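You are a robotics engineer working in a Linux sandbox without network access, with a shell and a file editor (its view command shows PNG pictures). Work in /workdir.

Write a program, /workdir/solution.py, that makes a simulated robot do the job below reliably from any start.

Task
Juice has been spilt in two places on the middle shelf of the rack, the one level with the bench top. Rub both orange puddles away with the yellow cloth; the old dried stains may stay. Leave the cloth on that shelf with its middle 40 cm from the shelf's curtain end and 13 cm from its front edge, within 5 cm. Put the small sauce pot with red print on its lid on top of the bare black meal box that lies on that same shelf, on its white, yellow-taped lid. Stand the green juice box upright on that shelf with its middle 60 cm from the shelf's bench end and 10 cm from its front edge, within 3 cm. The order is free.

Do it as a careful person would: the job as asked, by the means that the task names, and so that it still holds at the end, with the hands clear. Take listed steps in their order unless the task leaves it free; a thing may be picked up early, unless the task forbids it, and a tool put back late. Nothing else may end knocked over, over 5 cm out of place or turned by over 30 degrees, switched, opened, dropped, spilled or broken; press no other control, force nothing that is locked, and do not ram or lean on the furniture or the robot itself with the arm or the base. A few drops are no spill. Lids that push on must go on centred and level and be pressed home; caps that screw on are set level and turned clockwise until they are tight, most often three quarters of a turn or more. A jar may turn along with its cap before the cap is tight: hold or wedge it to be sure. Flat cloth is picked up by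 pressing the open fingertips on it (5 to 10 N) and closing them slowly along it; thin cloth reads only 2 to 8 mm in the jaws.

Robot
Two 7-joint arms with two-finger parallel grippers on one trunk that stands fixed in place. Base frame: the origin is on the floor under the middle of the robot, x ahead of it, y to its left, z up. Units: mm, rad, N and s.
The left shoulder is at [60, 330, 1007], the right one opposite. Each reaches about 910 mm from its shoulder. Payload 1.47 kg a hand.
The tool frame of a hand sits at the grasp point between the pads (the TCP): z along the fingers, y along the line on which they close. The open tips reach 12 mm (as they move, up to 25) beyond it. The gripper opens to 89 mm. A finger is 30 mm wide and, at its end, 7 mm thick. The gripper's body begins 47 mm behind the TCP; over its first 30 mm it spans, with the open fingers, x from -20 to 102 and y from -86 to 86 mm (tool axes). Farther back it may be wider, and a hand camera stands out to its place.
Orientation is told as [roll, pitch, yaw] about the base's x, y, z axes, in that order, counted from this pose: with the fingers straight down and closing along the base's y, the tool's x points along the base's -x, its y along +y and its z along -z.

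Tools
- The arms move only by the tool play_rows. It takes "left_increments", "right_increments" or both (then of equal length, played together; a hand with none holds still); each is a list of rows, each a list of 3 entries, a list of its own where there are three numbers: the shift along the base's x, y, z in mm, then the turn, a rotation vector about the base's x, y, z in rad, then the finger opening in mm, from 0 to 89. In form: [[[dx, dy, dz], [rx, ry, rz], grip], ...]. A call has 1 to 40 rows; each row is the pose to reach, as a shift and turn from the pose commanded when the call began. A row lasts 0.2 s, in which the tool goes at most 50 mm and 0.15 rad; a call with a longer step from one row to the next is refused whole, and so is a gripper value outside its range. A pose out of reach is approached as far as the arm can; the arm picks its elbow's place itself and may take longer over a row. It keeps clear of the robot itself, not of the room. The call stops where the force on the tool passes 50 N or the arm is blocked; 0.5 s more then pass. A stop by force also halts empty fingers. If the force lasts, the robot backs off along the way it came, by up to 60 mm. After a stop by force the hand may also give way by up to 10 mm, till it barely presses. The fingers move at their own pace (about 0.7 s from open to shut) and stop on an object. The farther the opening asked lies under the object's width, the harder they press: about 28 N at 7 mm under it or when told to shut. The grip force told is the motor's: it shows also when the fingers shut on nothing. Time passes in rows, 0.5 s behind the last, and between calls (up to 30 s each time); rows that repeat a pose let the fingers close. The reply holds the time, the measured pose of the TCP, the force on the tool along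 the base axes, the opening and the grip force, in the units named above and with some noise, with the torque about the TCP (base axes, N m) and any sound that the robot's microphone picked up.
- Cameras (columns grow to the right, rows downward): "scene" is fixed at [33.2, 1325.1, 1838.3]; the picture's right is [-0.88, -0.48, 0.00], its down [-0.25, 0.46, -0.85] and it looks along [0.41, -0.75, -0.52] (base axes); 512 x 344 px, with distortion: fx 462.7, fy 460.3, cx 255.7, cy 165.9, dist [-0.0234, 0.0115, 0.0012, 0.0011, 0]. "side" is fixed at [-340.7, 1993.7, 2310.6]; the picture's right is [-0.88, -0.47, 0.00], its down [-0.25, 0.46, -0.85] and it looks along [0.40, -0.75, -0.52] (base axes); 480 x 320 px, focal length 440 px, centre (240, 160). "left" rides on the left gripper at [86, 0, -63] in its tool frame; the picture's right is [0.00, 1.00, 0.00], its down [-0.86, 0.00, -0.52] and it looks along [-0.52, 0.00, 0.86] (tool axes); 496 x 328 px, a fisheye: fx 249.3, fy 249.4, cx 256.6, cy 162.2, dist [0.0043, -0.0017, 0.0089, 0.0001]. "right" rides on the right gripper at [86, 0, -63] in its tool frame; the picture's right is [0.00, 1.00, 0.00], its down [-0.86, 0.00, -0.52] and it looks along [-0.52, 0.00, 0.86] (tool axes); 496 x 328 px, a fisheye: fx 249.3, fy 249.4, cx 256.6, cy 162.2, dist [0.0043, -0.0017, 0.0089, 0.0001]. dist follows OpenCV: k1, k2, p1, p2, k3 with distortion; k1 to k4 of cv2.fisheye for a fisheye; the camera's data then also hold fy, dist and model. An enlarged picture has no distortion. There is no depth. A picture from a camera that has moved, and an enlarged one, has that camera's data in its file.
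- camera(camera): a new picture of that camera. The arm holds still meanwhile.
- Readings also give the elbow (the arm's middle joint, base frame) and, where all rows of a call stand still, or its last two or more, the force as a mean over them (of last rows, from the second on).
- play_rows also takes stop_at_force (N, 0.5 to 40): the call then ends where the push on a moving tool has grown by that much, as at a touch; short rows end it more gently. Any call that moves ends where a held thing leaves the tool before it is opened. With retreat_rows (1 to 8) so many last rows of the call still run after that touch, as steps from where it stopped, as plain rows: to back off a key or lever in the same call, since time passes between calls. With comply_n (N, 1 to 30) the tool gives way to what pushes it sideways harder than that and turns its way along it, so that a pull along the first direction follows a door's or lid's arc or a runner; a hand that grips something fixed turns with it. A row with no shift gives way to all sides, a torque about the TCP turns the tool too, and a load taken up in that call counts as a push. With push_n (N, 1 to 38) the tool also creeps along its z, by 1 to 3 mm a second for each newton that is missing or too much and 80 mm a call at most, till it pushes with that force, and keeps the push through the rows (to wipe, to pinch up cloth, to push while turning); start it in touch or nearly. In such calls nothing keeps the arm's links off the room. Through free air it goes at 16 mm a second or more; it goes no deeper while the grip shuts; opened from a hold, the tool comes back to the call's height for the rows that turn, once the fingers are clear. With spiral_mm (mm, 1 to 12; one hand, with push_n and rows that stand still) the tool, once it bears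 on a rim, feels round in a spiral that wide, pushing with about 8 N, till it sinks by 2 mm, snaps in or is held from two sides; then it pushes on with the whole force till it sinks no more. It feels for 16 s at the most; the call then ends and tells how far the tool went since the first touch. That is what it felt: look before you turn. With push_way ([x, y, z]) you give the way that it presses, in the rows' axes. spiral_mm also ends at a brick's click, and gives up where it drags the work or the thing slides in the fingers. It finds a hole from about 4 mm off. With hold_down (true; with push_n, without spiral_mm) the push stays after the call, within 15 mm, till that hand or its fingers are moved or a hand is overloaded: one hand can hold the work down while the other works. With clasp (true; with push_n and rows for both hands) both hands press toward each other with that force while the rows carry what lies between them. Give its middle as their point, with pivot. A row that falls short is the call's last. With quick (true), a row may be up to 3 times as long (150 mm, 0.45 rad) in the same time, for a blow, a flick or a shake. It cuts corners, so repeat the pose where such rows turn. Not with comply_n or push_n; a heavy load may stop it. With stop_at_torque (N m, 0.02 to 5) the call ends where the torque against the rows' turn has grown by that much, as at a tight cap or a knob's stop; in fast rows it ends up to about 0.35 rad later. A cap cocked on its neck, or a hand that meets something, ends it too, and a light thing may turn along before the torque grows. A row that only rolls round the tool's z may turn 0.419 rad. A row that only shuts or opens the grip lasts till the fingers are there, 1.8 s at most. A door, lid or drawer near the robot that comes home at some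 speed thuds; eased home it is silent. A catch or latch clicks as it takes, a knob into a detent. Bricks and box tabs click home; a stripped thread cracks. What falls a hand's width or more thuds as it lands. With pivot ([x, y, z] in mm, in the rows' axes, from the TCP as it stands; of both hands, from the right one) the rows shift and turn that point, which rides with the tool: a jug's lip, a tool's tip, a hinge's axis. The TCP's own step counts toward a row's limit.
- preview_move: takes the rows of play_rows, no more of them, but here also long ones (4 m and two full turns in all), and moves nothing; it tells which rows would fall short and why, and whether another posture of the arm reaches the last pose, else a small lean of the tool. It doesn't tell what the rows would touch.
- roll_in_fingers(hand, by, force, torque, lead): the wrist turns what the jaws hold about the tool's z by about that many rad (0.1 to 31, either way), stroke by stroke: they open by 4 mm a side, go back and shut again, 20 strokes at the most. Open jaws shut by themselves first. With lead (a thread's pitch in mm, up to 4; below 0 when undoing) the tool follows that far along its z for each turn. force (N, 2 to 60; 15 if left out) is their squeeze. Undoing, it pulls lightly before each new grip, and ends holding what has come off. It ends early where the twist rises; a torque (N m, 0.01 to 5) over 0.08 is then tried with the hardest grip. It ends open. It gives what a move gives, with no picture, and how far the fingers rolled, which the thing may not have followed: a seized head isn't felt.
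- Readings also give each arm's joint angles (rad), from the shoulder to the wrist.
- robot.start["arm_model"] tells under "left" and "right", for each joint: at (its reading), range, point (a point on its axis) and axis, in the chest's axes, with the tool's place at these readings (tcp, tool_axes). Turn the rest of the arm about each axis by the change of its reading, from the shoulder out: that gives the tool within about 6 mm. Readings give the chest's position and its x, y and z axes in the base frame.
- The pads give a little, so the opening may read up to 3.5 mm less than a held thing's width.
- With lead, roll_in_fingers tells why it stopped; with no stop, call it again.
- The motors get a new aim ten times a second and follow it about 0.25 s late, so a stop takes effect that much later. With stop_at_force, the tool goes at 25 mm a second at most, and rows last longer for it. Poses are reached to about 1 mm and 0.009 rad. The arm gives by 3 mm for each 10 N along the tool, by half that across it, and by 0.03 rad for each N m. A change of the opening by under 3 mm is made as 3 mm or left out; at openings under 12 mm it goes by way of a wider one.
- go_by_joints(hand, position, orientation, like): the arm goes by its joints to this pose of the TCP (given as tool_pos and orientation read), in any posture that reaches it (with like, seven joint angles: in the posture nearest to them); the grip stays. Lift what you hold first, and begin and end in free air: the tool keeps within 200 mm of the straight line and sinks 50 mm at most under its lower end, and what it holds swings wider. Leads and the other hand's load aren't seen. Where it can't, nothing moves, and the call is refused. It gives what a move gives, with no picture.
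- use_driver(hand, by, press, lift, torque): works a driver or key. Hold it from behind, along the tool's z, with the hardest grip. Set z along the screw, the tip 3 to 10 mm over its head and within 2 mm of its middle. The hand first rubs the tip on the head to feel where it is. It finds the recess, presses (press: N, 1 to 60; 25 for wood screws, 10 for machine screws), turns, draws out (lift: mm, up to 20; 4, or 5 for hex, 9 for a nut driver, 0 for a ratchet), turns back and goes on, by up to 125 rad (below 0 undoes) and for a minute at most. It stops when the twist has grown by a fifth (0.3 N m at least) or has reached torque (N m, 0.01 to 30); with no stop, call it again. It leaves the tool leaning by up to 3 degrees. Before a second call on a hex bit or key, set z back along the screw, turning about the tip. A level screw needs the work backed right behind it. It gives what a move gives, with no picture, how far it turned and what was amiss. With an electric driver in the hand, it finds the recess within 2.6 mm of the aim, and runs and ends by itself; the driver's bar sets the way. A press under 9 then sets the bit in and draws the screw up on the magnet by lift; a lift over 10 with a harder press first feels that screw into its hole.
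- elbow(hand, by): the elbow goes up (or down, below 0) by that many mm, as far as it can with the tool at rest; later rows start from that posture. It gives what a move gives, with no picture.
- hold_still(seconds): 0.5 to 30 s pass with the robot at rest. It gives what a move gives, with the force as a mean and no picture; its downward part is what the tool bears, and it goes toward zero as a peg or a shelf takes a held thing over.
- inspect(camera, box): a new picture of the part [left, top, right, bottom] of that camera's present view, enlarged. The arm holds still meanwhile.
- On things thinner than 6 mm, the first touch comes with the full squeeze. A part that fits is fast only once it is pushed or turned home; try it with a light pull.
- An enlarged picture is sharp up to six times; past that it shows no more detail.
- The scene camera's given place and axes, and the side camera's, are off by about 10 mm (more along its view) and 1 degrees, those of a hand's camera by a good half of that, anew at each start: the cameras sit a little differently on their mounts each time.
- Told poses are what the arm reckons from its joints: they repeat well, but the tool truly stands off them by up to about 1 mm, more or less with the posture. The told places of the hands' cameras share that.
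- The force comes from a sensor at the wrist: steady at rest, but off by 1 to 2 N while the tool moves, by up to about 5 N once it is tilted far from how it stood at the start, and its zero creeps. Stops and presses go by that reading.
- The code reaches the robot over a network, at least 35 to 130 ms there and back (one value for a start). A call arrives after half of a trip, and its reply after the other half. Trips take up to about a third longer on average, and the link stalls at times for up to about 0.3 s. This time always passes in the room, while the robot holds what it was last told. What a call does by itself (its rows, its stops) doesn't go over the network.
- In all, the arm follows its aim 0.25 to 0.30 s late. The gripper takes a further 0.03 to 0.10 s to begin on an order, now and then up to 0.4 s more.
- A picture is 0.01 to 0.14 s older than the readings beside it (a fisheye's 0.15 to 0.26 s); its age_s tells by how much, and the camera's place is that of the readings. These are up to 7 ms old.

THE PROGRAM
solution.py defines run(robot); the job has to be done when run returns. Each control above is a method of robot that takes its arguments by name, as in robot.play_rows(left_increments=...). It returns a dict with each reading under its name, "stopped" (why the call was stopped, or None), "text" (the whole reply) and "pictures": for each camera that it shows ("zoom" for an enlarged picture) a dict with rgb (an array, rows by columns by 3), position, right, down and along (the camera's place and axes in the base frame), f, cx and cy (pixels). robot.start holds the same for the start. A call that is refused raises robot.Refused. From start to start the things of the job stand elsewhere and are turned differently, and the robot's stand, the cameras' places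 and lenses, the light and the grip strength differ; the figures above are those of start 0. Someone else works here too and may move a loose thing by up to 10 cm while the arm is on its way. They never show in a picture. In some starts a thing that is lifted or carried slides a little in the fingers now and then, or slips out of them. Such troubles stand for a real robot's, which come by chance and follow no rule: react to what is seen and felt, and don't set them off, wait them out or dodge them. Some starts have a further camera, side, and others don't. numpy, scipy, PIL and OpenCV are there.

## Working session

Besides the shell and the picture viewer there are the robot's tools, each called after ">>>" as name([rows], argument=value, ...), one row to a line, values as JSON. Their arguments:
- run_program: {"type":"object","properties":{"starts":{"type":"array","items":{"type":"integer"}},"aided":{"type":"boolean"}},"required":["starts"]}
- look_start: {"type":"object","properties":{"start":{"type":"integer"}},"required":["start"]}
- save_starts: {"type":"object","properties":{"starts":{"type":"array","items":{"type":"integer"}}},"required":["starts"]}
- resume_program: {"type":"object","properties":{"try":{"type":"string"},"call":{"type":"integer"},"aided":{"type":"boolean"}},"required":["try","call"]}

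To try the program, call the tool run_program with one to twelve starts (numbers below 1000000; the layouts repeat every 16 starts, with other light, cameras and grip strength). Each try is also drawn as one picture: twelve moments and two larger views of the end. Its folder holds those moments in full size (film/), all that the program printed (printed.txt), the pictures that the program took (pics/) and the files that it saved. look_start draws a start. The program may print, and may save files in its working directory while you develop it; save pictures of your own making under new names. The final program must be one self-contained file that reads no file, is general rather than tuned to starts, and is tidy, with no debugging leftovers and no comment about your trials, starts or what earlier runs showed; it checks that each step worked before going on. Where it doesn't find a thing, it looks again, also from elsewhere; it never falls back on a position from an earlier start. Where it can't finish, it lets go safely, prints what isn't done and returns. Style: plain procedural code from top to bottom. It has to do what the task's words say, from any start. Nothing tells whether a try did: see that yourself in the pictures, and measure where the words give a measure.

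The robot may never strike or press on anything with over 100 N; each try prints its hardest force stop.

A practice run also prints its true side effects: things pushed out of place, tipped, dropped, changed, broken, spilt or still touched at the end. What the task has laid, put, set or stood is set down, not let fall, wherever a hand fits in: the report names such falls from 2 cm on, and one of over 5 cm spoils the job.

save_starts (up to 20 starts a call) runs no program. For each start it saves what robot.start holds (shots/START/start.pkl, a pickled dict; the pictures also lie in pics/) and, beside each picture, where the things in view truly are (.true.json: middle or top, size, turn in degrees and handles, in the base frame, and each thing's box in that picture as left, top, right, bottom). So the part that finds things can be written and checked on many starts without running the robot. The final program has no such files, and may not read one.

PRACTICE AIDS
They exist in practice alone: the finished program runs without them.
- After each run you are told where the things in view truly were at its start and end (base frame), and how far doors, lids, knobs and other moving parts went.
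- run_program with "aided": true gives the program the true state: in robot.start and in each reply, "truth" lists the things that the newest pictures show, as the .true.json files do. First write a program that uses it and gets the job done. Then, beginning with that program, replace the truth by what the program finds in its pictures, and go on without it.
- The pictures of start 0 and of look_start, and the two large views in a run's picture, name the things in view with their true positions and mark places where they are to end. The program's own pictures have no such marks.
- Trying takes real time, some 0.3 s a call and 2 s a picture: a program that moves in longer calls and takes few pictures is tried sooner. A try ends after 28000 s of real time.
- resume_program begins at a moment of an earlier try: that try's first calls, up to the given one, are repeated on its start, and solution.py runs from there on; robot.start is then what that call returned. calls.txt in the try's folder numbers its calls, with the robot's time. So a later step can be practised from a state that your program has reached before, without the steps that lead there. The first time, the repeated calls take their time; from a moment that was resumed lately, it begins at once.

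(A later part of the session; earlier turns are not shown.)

```bash
cd /workdir && sed -n 900,1531p solution.py | head -330
```

```text
# ---------------------------------------------------------------- moving and looking

OPEN = 89.0


def call(control, **arguments):
    """Use one of the robot's controls and keep its readings. False if it is refused."""
    try:
        state["reading"] = getattr(state["robot"], control)(**arguments)
    except state["robot"].Refused:
        return False
    return True


def play(hand, poses, opening=None, **options):
    """Play poses as rows. Tells why they were stopped, or None."""
    state["opening"][hand] = float(state["opening"][hand] if opening is None else opening)
    for first in range(0, len(poses), 40):
        start, start_axes = tool_pose(hand)
        rows = [[(state["turn"] @ (position - start)).tolist(),
                 (state["turn"] @ rotation_vector(axes @ start_axes.T)).tolist(), state["opening"][hand]]
                for position, axes in poses[first:first + 40]]
        if not call("play_rows", **{f"{hand}_increments": rows}, **options):
            return "refused"
        if state["held"]:
            name, offset, turn = state["held"]
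            position, axes = tool_pose(hand)
            state["things"][name] = make_thing(name, position + axes @ offset, axes @ turn)
        if state["reading"]["stopped"]:
            return state["reading"]["stopped"]
    return None


def move(hand, corners, stride=30.0, opening=None, **options):
    """Go straight through the corners. True if the hand got to the last one."""
    stopped = play(hand, through([tool_pose(hand)] + corners, stride), opening, **options)
    return not stopped and np.linalg.norm(tool_pose(hand)[0] - corners[-1][0]) < 10


def set_fingers(hand, opening):
    play(hand, [tool_pose(hand)], opening)


def rest_pose(hand):
    """A pose before the shoulder, clear of the rack, with the camera looking ahead."""
    position = np.array([350.0, 360.0 if hand == "left" else -360.0, 1160.0])
    return (position - state["origin"]) @ state["turn"], state["turn"].T @ tool_axes(0.0, 0.65)


def turn_joints(hand, posture):
    """Take an arm by its joints to a posture near the one it has. False if it was stopped."""
    position, axes = forward(hand, posture)[:2]
    angles = Rotation.from_matrix(state["turn"] @ axes @ FINGERS_DOWN).as_euler("xyz")
    return not (call("go_by_joints", hand=hand, position=(state["origin"] + state["turn"] @ position).tolist(),
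                     orientation=angles.tolist(), like=posture.tolist()) and state["reading"]["stopped"])


def unwinding(hand, joints):
    """Short steps to the posture of rest. An arm that is wound round spins back upright, leaning away from the rack."""
    corners = [joints, state["rest"][hand]]
    if np.abs(corners[1] - joints).max() > 1.0:
        lean, twist = 0.7 if hand == "right" else -0.7, np.clip((joints[0] - joints[2]) / 2, -2.2, 2.2)
        corners[1:1] = [np.array([lean + twist, 0.14, lean - twist, 0.9, joints[4], 0, joints[6]]),
                        np.array([lean, 0.14, lean, 0.9, 0, 0, 0])]
    return [posture for start, end in zip(corners, corners[1:])
            for posture in np.linspace(start, end, 2 + int(np.abs(end - start).max() / 0.6))[1:]]


def withdraw(hand):
    """Take the working hand out of the rack. True if it is out."""
    (position, axes), here = rest_pose(hand), tool_pose(hand)
    body, solids = hand_spheres(state["opening"][hand]), surroundings(hand)
    outside = np.array([position[0], (here[0][1] + position[1]) / 2, position[2] - 60])
    ways = (route(hand, reading(hand, "joint angles"), here, goal, body, solids)[1]
            for goal in ((position, axes), (position, here[1]), (outside, here[1])))
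    way = next((way for way in ways if way), None)
    return way is not None and move(hand, way[1:], 40.0)


def rest(hand):
    """Withdraw the working hand and, where there is room for it, give its arm the posture of rest again."""
    if not withdraw(hand):
        return False
    state["working"], joints = None, reading(hand, "joint angles")
    postures = unwinding(hand, joints)
    spheres = np.vstack([arm_spheres(hand, posture, state["opening"][hand]) for posture in postures])
    if np.abs(joints - postures[-1]).max() > 0.15 and risk(spheres, surroundings(hand)) < 0.02:
        return all(turn_joints(hand, posture) for posture in postures)
    return True


def planned(planner, *arguments):
    """A planner's plan. If there is none from where the working hand is, that hand goes to rest first."""
    plan = planner(*arguments)
    if plan is None and state["working"] and rest(state["working"]):
        plan = planner(*arguments)
    return plan


def come_to(plan, opening=None):
    """Bring the plan's hand along its route, once the other one is out of the way. True if it got there."""
    hand = plan["hand"]
    if state["working"] not in (None, hand) and not rest(state["working"]):
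        return False
    state["working"] = hand
    return move(hand, plan["way"][1:], 12.0 if state["held"] else 36.0, opening)


def sure_of(name):
    return name in state["things"] and name not in state["doubted"]


def snapshot(hand):
    """A picture from a hand's camera, with the arms' postures and openings."""
    arms = [(arm, reading(arm, "joint angles"), reading(arm, "width")) for arm in HANDS]
    return hand, state["robot"].camera(camera=hand)["pictures"][hand], arms


def take_in(hand, picture, arms):
    """Learn from a snapshot. Gives the names of the things that it shows; from low down, none is told apart."""
    view = make_view(picture, state["mount"][hand], state["origin"], state["turn"])
    add_colours(view, np.vstack([arm_spheres(*arm) for arm in arms]))
    held = state["held"][0] if state["held"] else None
    if held == "juice":
        notice_lean(view, *tool_pose(hand))
    if view["position"][2] < 100:
        return []
    shown = [name for name in LOOKS if name != held and notice_thing(view, name)]
    if not held and "meal box" not in shown and sure_of("meal box") and seems_moved(view, "meal box"):
        state["doubted"].add("meal box")
    bare, wet = wet_cells(view)
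    state["wet"] = np.where(bare, wet, state["wet"])
    shown += ["cloth"] * notice_cloth(view)
    state["doubted"] -= set(shown)
    state["last"].update({name: thing["position"] for name, thing in state["things"].items()})
    return shown


def look(hand):
    return take_in(*snapshot(hand))


def viewpoint(point, swing=0.0, hands=HANDS, backs=(170, 110, 230)):
    """A plan that brings a camera before and above a point, from the side by the angle swing."""
    options = []
    for hand in hands:
        solids, natural = surroundings(hand), 0.5 * heading(hand, point)[0]
        for back, aside, height in grid(backs, [0, -0.4, 0.4], [220, 180]):
            bearing = about_z(swing + aside)[:, 0]
            pose = np.append(point[:2] - back * bearing[:2], height), tool_axes(natural + 0.7 * (swing + aside), 0.9)
            hidden = not unblocked(pose[0] + 105 * UP, point[None] + 60 * UP, None)[0]
            cost = 0.3 * abs(aside) + 0.001 * abs(back - backs[0]) + 0.002 * (220 - height) + 0.3 * hidden
            cost += 0.3 * abs(natural) + 0.1 * (hand != state["working"])
            options.append(option(hand, [pose], hand_spheres(OPEN), solids, cost))
    return best_option(options)


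def look_at(point, swing=0.0):
    """Go and look at a point. Gives the names of the things seen."""
    plan = planned(viewpoint, np.asarray(point, float), swing)
    return look(plan["hand"]) if plan and come_to(plan, OPEN) else []


def find(name):
    """Look for a thing till it is sure: where it was, from several sides, then all along the shelf."""
    last = state["last"].get(name)
    looks = [(last, swing) for swing in (0.0, 0.6, -0.6)] if last is not None else []
    looks += [([x, y, 0], 0.0) for y in (200, 400, 600, 800, 1000) for x in (140, 280)]
    return sure_of(name) or any(name in look_at(*where) for where in looks)


def find_again(*names):
    """Look afresh at things that may have moved. True if all are found."""
    state["doubted"].update(names)
    return all([find(name) for name in names])


# ---------------------------------------------------------------- moving the pot and the juice box

# For each thing: the height of the grasp on its axis and the hand's best pitch; how high it is carried.
GRASPS, LIFT = {"pot": (31.0, 0.75), "juice": (68.0, 1.0)}, {"pot": 16.0, "juice": 22.0}
HOVER = 70.0


def load_spheres(name, offset, turn):
    """Spheres in the tool frame that cover a held thing."""
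    if name == "pot":
        spheres = np.c_[np.vstack([circle(14, 7, 6), circle(20, 25, 10)]), np.full(16, 7.0)]
    else:
        spheres = grid([-9, 9], [-13, 13], [9, 30, 52, 74, 96, 109], [9])
    return placed(spheres, [(offset, turn)])


def grasp_sides(name, bearing):
    """The headings from which the jaws can close, level, across a thing, each with the thing's width."""
    thing = state["things"][name]
    if name == "pot":
        return [(yaw, thing["size"][0]) for yaw in bearing + np.arange(-1.65, 1.7, 0.15)]
    return [(np.arctan2(side * x, -side * y), width) for side in (1, -1)
            for (x, y, z), width in zip(thing["axes"].T, thing["size"][:2]) if abs(z) < 0.5]


def grasp_options(name, hand):
    """Ways to take a thing between the jaws; at the edge of the arm's reach, between their tips."""
    thing, solids, options = state["things"][name], surroundings(hand), []
    (height, best_pitch), floor, pitches = GRASPS[name], thing["position"][2], np.arange(0.45, 1.3, 0.1)
    if not standing(thing["axes"]):
        height, best_pitch, floor, pitches = 80.0, 0.45, 0.0, np.arange(0.15, 0.8, 0.1)
    point = thing["position"] + height * thing["axes"][:, 2]
    bearing, distance = heading(hand, point)
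    shorts = [0, 8, 15] if distance > REACH - 40 else [0]
    for yaw, width in grasp_sides(name, bearing):
        for pitch, lean, room, short in grid(pitches, [1.0, 0.5], [30, 16], shorts):
            axes = tool_axes(yaw, pitch)
            under = tip_reach(width) * np.cos(pitch) + 16 * np.sin(pitch)
            grasp = np.append(point[:2], max(point[2], floor + under + 5.5)) - short * about_z(yaw)[:, 0], axes
            if abs(yaw - 0.6 * bearing) > 2.0 or not within_reach(hand, grasp):
                continue
            hover = shifted(grasp, HOVER * unit((1 - lean) * UP - lean * axes[:, 2]))
            cost = (0.1 * (yaw - 0.6 * bearing) ** 2 + 0.6 * (pitch - best_pitch) ** 2 + 0.05 * (1 - lean)
                    + 0.01 * (30 - room) + 0.012 * short + 0.15 * bearing ** 2 + 0.05 * (hand != state["working"]))
            options.append(option(hand, [hover, grasp], hand_spheres(width + room), solids, cost,
                                  width=width, opening=width + room))
    return options


def hold_of(name, pose):
    """How a thing sits in the jaws that have closed on it at this pose: (name, its foot, its axes), tool frame."""
    thing = state["things"][name]
    offset = (thing["position"] - pose[0]) @ pose[1] * [1, 0, 1]
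    return name, offset, pose[1].T @ thing["axes"]


def goal_of(spot):
    """The pose that a thing is to take: the spot or, for None, upright in the middle of the meal box's lid."""
    box = state["things"].get("meal box")
    return spot or (box["position"] + box["size"][2] * UP, np.eye(3))


def placing_options(hand, held, axes, width, goal):
    """Ways to set down a thing, held with the tool at these axes, and to come away. Upright, it may face any way."""
    name, offset, turn = held
    solids, natural, options = surroundings(hand, [name]), 0.6 * heading(hand, goal[0])[0], []
    body = np.vstack([hand_spheres(width), load_spheres(*held)])
    finals = [goal[1] @ turn.T]
    if standing(goal[1]):
        finals = [about_z(natural + swing - yaw_of(turn.T)) @ turn.T for swing in np.arange(-1.2, 1.25, 0.15)]
    for final in finals:
        down = goal[0] - final @ offset, final
        away = shifted(down, HOVER * unit(0.4 * UP - final[:, 2]))
        leaving = risk(placed(hand_spheres(width + 24), through([shifted(down, 10 * UP), away], 25.0)), solids)
        cost = 0.1 * (yaw_of(final) - natural) ** 2 + 0.015 * np.sum((final - axes) ** 2) + 0.5 * leaving
        options.append(option(hand, [shifted(down, LIFT[name] * UP)], body, solids, cost, down=down, away=away))
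    return options


def plan_grasp(name, spot):
    """The best grasp of a thing from which it can also be stood on its goal."""
    costs = {}

    def placing_cost(grasp):
        hand, width, pose = grasp["hand"], grasp["width"], grasp["corners"][-1]
        held = hold_of(name, pose)
        key = hand, width, tuple(held[2][:, 2].round(2))
        if key not in costs:
            options = sorted(placing_options(hand, held, pose[1], width, goal_of(spot)), key=lambda way: way["cost"])
            costs[key] = min(way["cost"] + in_reach(way, state["rest"][hand]) for way in options[:8])
        return costs[key]

    return best_option([grasp for hand in HANDS for grasp in grasp_options(name, hand)], placing_cost)


def holding(hand):
    return reading(hand, "width") > state["opening"][hand] + 1.5


def all_still(hand, names):
    """Look. True if the first of these things is seen, none is in doubt, and nothing has moved or turned up."""
    before = {name: middle(thing) for name, thing in state["things"].items()}
    state["doubted"].add(names[0])
    look(hand)
    return all(map(sure_of, names)) and all(
        name in before and np.linalg.norm(middle(thing) - before[name]) < (7 if name == names[0] else 15)
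        for name, thing in state["things"].items())


def look_round(point):
    """After a move that met something: look afresh at all that stands near a point."""
    find_again(*[name for name, thing in state["things"].items() if margin_on(thing, point) > -180])


def pick_up(names, plan):
    """Come up to the first of these things, watching them on the way, and close the jaws on it. True if it is held."""
    name, hand, (hover, grasp) = names[0], plan["hand"], plan["corners"]
    aim = middle(state["things"][name])
    if come_to(plan, plan["opening"]):
        if not all_still(hand, names):
            return False
        if move(hand, [(0.6 * hover[0] + 0.4 * grasp[0], grasp[1])], 15.0):
            if not all_still(hand, names):
                move(hand, [hover], 15.0)
                look(hand)
                return False
            if move(hand, [shifted(grasp, (middle(state["things"][name]) - aim) * [1, 1, 0])], 8.0, stop_at_force=5):
                set_fingers(hand, plan["width"] - 7.5)
                if holding(hand):
                    state["held"] = hold_of(name, tool_pose(hand))
                    return True
                set_fingers(hand, plan["opening"])
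        move(hand, [hover], 15.0)
    look_round(aim)
    return False


def let_go(hand, opening, away):
    """Open the jaws and draw the hand back."""
    state["held"] = None
    set_fingers(hand, opening)
    move(hand, [away], 15.0)


def carry(hand, width, goal):
    """Bring the held thing to just above a goal, and look. Gives the plan, or None."""
    plan = holding(hand) and best_option(placing_options(hand, state["held"], tool_pose(hand)[1], width, goal))
    if not plan or not come_to(plan) or not holding(hand):
        return None
    look(hand)
    return plan
```

```bash
cd /workdir && sed -n 1230,1531p solution.py
```

```text
def sight_box(hand, width):
    """Carry the pot over the lid's near part, or else beside it, to see the meal box past it. True once it is seen."""
    for shift in np.repeat([[-40, 0], [-60, 80], [-60, -80], [-60, 150], [-60, -150]], 2, 0):
        centre = state["last"]["meal box"]
        state["doubted"].add("meal box")
        carry(hand, width, (np.append(np.maximum(centre[:2] + shift, 30), SHAPES["meal box"][0][2]), np.eye(3)))
        if sure_of("meal box") and np.linalg.norm(state["last"]["meal box"] - centre) < 12:
            return True
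    return False


def lower(hand, depth):
    """Lower the held thing by up to that depth. True if it came to stand."""
    here = tool_pose(hand)
    return play(hand, through([here, shifted(here, -depth * UP)], 2.0), stop_at_force=3.5) and holding(hand)


def poised(name, goal):
    """True if the held thing hangs right over its goal, and square with it."""
    thing = state["things"][name]
    return np.linalg.norm((thing["position"] - goal[0])[:2]) < 12 and thing["axes"][:, 2] @ goal[1][:, 2] > 0.99


def set_down(hand, width, spot):
    """Carry the held thing to its goal and lower it till it stands. True if it was set down there."""
    name = state["held"][0]
    if not move(hand, [shifted(tool_pose(hand), LIFT[name] * UP)], 7.0):
        return False
    for _ in range(4):
        plan = (spot or sight_box(hand, width)) and carry(hand, width, goal_of(spot))
        if not plan:
            return False
        if (spot or sure_of("meal box")) and poised(name, goal_of(spot)) and lower(hand, LIFT[name] + 8):
            let_go(hand, width + 24, plan["away"])
            state["things"][name]["position"][2] = goal_of(spot)[0][2]
            return True
    return False


def put_away(hand, width, home):
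    """After a carry that failed: put what is still held back where it was, and clear the hand."""
    name = state["held"][0]
    carry(hand, width, home)
    if not (holding(hand) and lower(hand, state["things"][name]["position"][2] + 8)):
        state["things"][name]["position"][2] = 0.0
    position, axes = tool_pose(hand)
    let_go(hand, width + 24, (position + HOVER * unit(0.6 * UP - axes[:, 2]), axes))


def transfer(name, spot):
    """Take a thing to its goal, and look at the outcome. False if there is no way to it now."""
    needed = [name] if spot else [name, "meal box", name]
    for attempt in range(8):
        plan = planned(plan_grasp, name, spot) if all(map(find, needed)) and all(map(sure_of, needed)) else None
        if plan is None:
            return False
        if pick_up(needed if attempt < 4 else [name], plan):
            home = state["things"][name]["position"], state["things"][name]["axes"]
            if not set_down(plan["hand"], plan["width"], spot):
                put_away(plan["hand"], plan["width"], home)
            state["last"][name] = middle(state["things"][name]) * [1, 1, 0]
            return find_again(name)
    return False


def stopover(spots, name, spot):
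    """The first of the spots to which the juice box can be moved so that the named thing can go to its own."""
    juice, solids = state["things"]["juice"], surroundings("left", ["juice", "shelf"])
    for pose in spots:
        state["things"]["juice"] = make_thing("juice", *pose)
        helps = risk(load_spheres("juice", *pose), solids) < 0.1 and plan_grasp(name, spot)
        state["things"]["juice"] = juice
        if helps and plan_grasp("juice", pose):
            return pose
    return None


def spots_aside():
    """Where the juice box can stand, the nearest to its goal first."""
    shifts = sorted(grid([0, 90], np.arange(-450, 451, 75), [0]), key=np.linalg.norm)
    return [(JUICE_GOAL + shift, np.eye(3)) for shift in shifts]


def spots_lying():
    """Where the fallen juice box can be laid near the front, its cap turned toward the robot or sideways."""
    juice, spots = state["things"]["juice"], []
    for yaw, shift in grid([np.pi, 2.3, -2.3, 1.6, -1.6, 0.9], [0, -100]):
        axes = about_z(yaw - yaw_of(juice["axes"])) @ juice["axes"]
        spots.append((JUICE_GOAL + [0, shift, juice["position"][2]] - 60 * axes[:, 2], axes))
    return spots


def place_pot():
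    """Put the pot on the meal box; if the juice box bars the way, move that first."""
    if transfer("pot", None):
        return True
    spot = all(map(sure_of, ("pot", "meal box", "juice"))) and stopover(spots_aside(), "pot", None)
    return bool(spot) and transfer("juice", spot)


def place_juice():
    """Stand the juice box on its goal; if it has fallen awkwardly, lay it round first."""
    goal = JUICE_GOAL, np.eye(3)
    if transfer("juice", goal):
        return True
    fallen = sure_of("juice") and not standing(state["things"]["juice"]["axes"])
    spot = fallen and stopover(spots_lying(), "juice", goal)
    return bool(spot) and transfer("juice", spot)


def pot_placed():
    pot, box = state["things"].get("pot"), state["things"].get("meal box")
    return sure_of("pot") and bool(box) and pot["position"][2] > 30 and margin_on(box, pot["position"]) > 36


def juice_placed():
    juice = state["things"].get("juice")
    return sure_of("juice") and standing(juice["axes"]) and np.linalg.norm((juice["position"] - JUICE_GOAL)[:2]) < 18


# ---------------------------------------------------------------- wiping

PRESS = {"push_n": 8, "push_way": [0, 0, -1]}
RUB_HEIGHT = 45.0


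def puddles():
    """The cells of each orange patch that is still where juice was spilt."""
    return [CELLS[part] for part in blobs(state["wet"], 60) if (part & state["spilt"]).any()]


def rub_corners(start):
    """The corners of a zigzag over each puddle, and last the cloth's goal."""
    corners, left = [start], puddles()
    while left:
        cells = left.pop(int(np.argmin([np.linalg.norm(cells.mean(0) - corners[-1]) for cells in left])))
        centre, half = (cells.max(0) + cells.min(0)) / 2, np.ptp(cells, axis=0) / 2
        reach = max(half[1] - 15, 6) * np.sign(corners[-1][1] - centre[1] + 0.1)
        lanes = np.linspace(reach, -reach, int(abs(reach) / 12) + 2)
        corners += [centre + [side * max(half[0] - 5, 20), lane, 0] for lane in lanes for side in (-1, 1)]
    return corners[1:] + [CLOTH_GOAL]


def wipe_options(hand):
    """Ways to pinch the cloth, each with the poses that rub the puddles."""
    centre, solids, options = state["things"]["cloth"]["position"], surroundings(hand, ["cloth"]), []
    obstacles = surroundings(hand, ["cloth", "shelf"])
    bunch = np.c_[grid([-65, -20, 20, 65], [-35, 35], [25]), np.full(8, 20.0)]
    nudges = grid(np.arange(-30, 31, 10), np.arange(-30, 31, 10), [0])
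    for yaw, pitch in grid([0, -0.25, 0.25, -0.5, 0.5], [0.45, 0.55, 0.65, 0.75]):
        axes = tool_axes(yaw, pitch)
        body = np.vstack([placed(hand_spheres(20), [(RUB_HEIGHT * UP, axes)]), placed(bunch, [(0 * UP, about_z(yaw))])])
        corners = []
        for corner in rub_corners(centre):
            for nudge in nudges[np.argsort(np.linalg.norm(nudges, axis=1), kind="stable")]:
                if risk(body + np.append(corner + nudge, 0), obstacles) < 0.15:
                    break
            corners.append((corner + nudge + RUB_HEIGHT * UP, axes))
        rub = through([(centre + RUB_HEIGHT * UP, axes)] + corners, 15.0)
        cost = risk(np.vstack([body + np.append(position[:2], [0, 0]) for position, _ in rub]), obstacles)
        cost += 0.3 * yaw ** 2 + 0.5 * (pitch - 0.45) + 0.1 * (hand != state["working"])
        options.append(option(hand, [(centre + [-40, 0, 150], axes), (centre + 55 * UP, axes)],
                              hand_spheres(OPEN), solids, cost, rub=corners))
    return options


def rubbing_cost(choice):
    poses = through([choice["corners"][-1]] + choice["rub"], 50.0)
    return follow(choice["hand"], state["rest"][choice["hand"]], poses, choice["solids"], 30)[0]


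def plan_wipe():
    return best_option([way for hand in HANDS for way in wipe_options(hand)], rubbing_cost)


def come_over_cloth():
    """Bring a hand over the cloth, and see from there that it still lies under it. Gives the plan, or None."""
    for _ in range(5):
        plan = planned(plan_wipe) if find("cloth") else None
        if plan is None or not come_to(plan, OPEN):
            return None
        before = state["things"]["cloth"]["position"]
        state["doubted"].add("cloth")
        if "cloth" in look(plan["hand"]) and np.linalg.norm(state["things"]["cloth"]["position"] - before) < 15:
            return plan
    return None


def pinch_cloth(plan):
    """Press the open fingertips on the cloth and close them slowly. True if it is between them."""
    hand, (hover, over) = plan["hand"], plan["corners"]
    if move(hand, [over], 25.0) and play(hand, through([over, shifted(over, -45 * UP)], 6.0), stop_at_force=6):
        play(hand, [tool_pose(hand)] * 4, **PRESS)
        rows = [[[0, 0, 0], [0, 0, 0], float(opening)] for opening in np.maximum(np.linspace(85, -13, 23), 0)]
        state["opening"][hand] = 0.0
        if call("play_rows", **{f"{hand}_increments": rows}, **PRESS) and reading(hand, "width") > 2.5:
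            return True
    let_go(hand, OPEN, hover)
    return False


def wipe():
    """Rub what is left of the puddles, leave the cloth on its goal, and look at the outcome."""
    plan = come_over_cloth()
    if plan is None:
        return False
    if pinch_cloth(plan):
        hand = plan["hand"]
        level = [(np.append(position[:2], tool_pose(hand)[0][2]), axes) for position, axes in plan["rub"]]
        play(hand, through([tool_pose(hand)] + level, 15.0), **PRESS)
        position, axes = tool_pose(hand)
        state["last"]["cloth"] = state["things"]["cloth"]["position"] = position * [1, 1, 0]
        move(hand, [(position + 5 * UP, axes)])
        let_go(hand, OPEN, (position + [-15, 0, 70], axes))
    found = find_again("cloth")
    for cells in puddles():
        look_at(cells.mean(0))
    return found


def cloth_placed():
    return sure_of("cloth") and np.linalg.norm((state["things"]["cloth"]["position"] - CLOTH_GOAL)[:2]) < 28


def wiped():
    return state["spilt"].any() and not puddles() and cloth_placed()


# ---------------------------------------------------------------- the job

def begin(robot):
    """Set up what the program knows, and bring both arms to rest."""
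    state.update(robot=robot, reading=robot.start, origin=np.zeros(3), turn=np.eye(3), held=None, working=None,
                 things={}, last={}, doubted=set(),
                 mount={hand: np.zeros(6) for hand in HANDS}, opening={hand: OPEN for hand in HANDS},
                 wet=np.zeros(CELLS.shape[:2], bool), spilt=np.zeros(CELLS.shape[:2], bool))
    load_arm_model(robot.start)
    folded = np.array([0, -0.5, 0, 2.2, 0, 0.8, 0])
    state["rest"] = {hand: inverse(hand, folded, *rest_pose(hand), 40) for hand in HANDS}
    for hand in HANDS:
        turn_joints(hand, state["rest"][hand])


def find_shelf():
    """Find the rack, look along its shelf from outside, and fit the rack and the cameras. True if it is found."""
    pictures = [(hand, state["robot"].start["pictures"][hand]) for hand in HANDS]
    pictures += [snapshot(hand)[:2] for hand in HANDS]
    pose, state["mount"], support = fit_rack(pictures, search_rack(pictures)[0])
    if support < 0.4:
        return False
    state["origin"], state["turn"] = rack_frame(pose)
    snapshots = []
    for y, hands in ((220, ["right"]), (430, HANDS), (680, ["left"]), (860, ["left"])):
        plan = viewpoint(np.array([140.0, y, 0]), 0.0, hands, (175, 230))
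        if plan and come_to(plan):
            snapshots.append(snapshot(plan["hand"]))
    pose, state["mount"], support = fit_rack(pictures + [shot[:2] for shot in snapshots], pose)
    state["origin"], state["turn"] = rack_frame(pose)
    for shot in snapshots:
        take_in(*shot)
    return support > 0.4


def find_puddles():
    """Look for the two largest orange patches and mark them as spilt. True if there are two."""
    state["wet"][:] = False
    for y, x in grid([720, 900, 500, 300], [140, 280]):
        look_at([x, y, 0])
        parts = blobs(state["wet"], 800)[:2]
        if len(parts) == 2:
            break
    for part in parts:
        state["spilt"] |= ndimage.binary_dilation(part, iterations=3)
    return len(parts) == 2


def run(robot):
    begin(robot)
    if not find_shelf():
        print("Not done: the rack was not found, so nothing was moved.")
        return
    for name in ("bag", "meal box", "pot", "juice"):
        find(name)
    if not find_puddles():
        print("Not done: the two puddles were not both found.")
    steps = [("wiping the puddles away and leaving the cloth in its place", wiped, wipe),
             ("putting the pot on the meal box", pot_placed, place_pot),
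             ("standing the juice box in its place", juice_placed, place_juice)]
    for _ in range(3):
        for _, done, work in steps:
            for _ in range(4):
                if done() or not work():
                    break
        find_again("juice", "pot", "meal box", "cloth")
        if all(done() for _, done, _ in steps):
            break
    if state["working"]:
        withdraw(state["working"])
    for words, done, _ in steps:
        if not done():
            print("Not done:", words)
```

```bash
cd /workdir && python3 - <<'E'
import ast,re
src=open('solution.py').read()
t=ast.parse(src)
names=[n.name for n in t.body if isinstance(n,ast.FunctionDef)]
for n in t.body:
    if isinstance(n,ast.Assign):
        for tg in n.targets:
            names+= [x.id for x in ast.walk(tg) if isinstance(x,ast.Name)]
for n in names:
    if len(re.findall(r'\b'+n+r'\b',src))<2: print('unused',n)
for f in ast.walk(t):
    if isinstance(f,ast.FunctionDef):
        st={x.id for x in ast.walk(f) if isinstance(x,ast.Name) and isinstance(x.ctx,ast.Store)}|{a.arg for a in f.args.args}
        ld={x.id for x in ast.walk(f) if isinstance(x,ast.Name) and isinstance(x.ctx,ast.Load)}
        u=st-ld-{'_'}
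        if u: print(f.name,u)
print(re.findall(r'truth|open\(|pickle|debug',src))
E
md5sum solution.py
```

```text
unused run
[]
10d8d4303f119c1c47f291a0d848942e  solution.py
```

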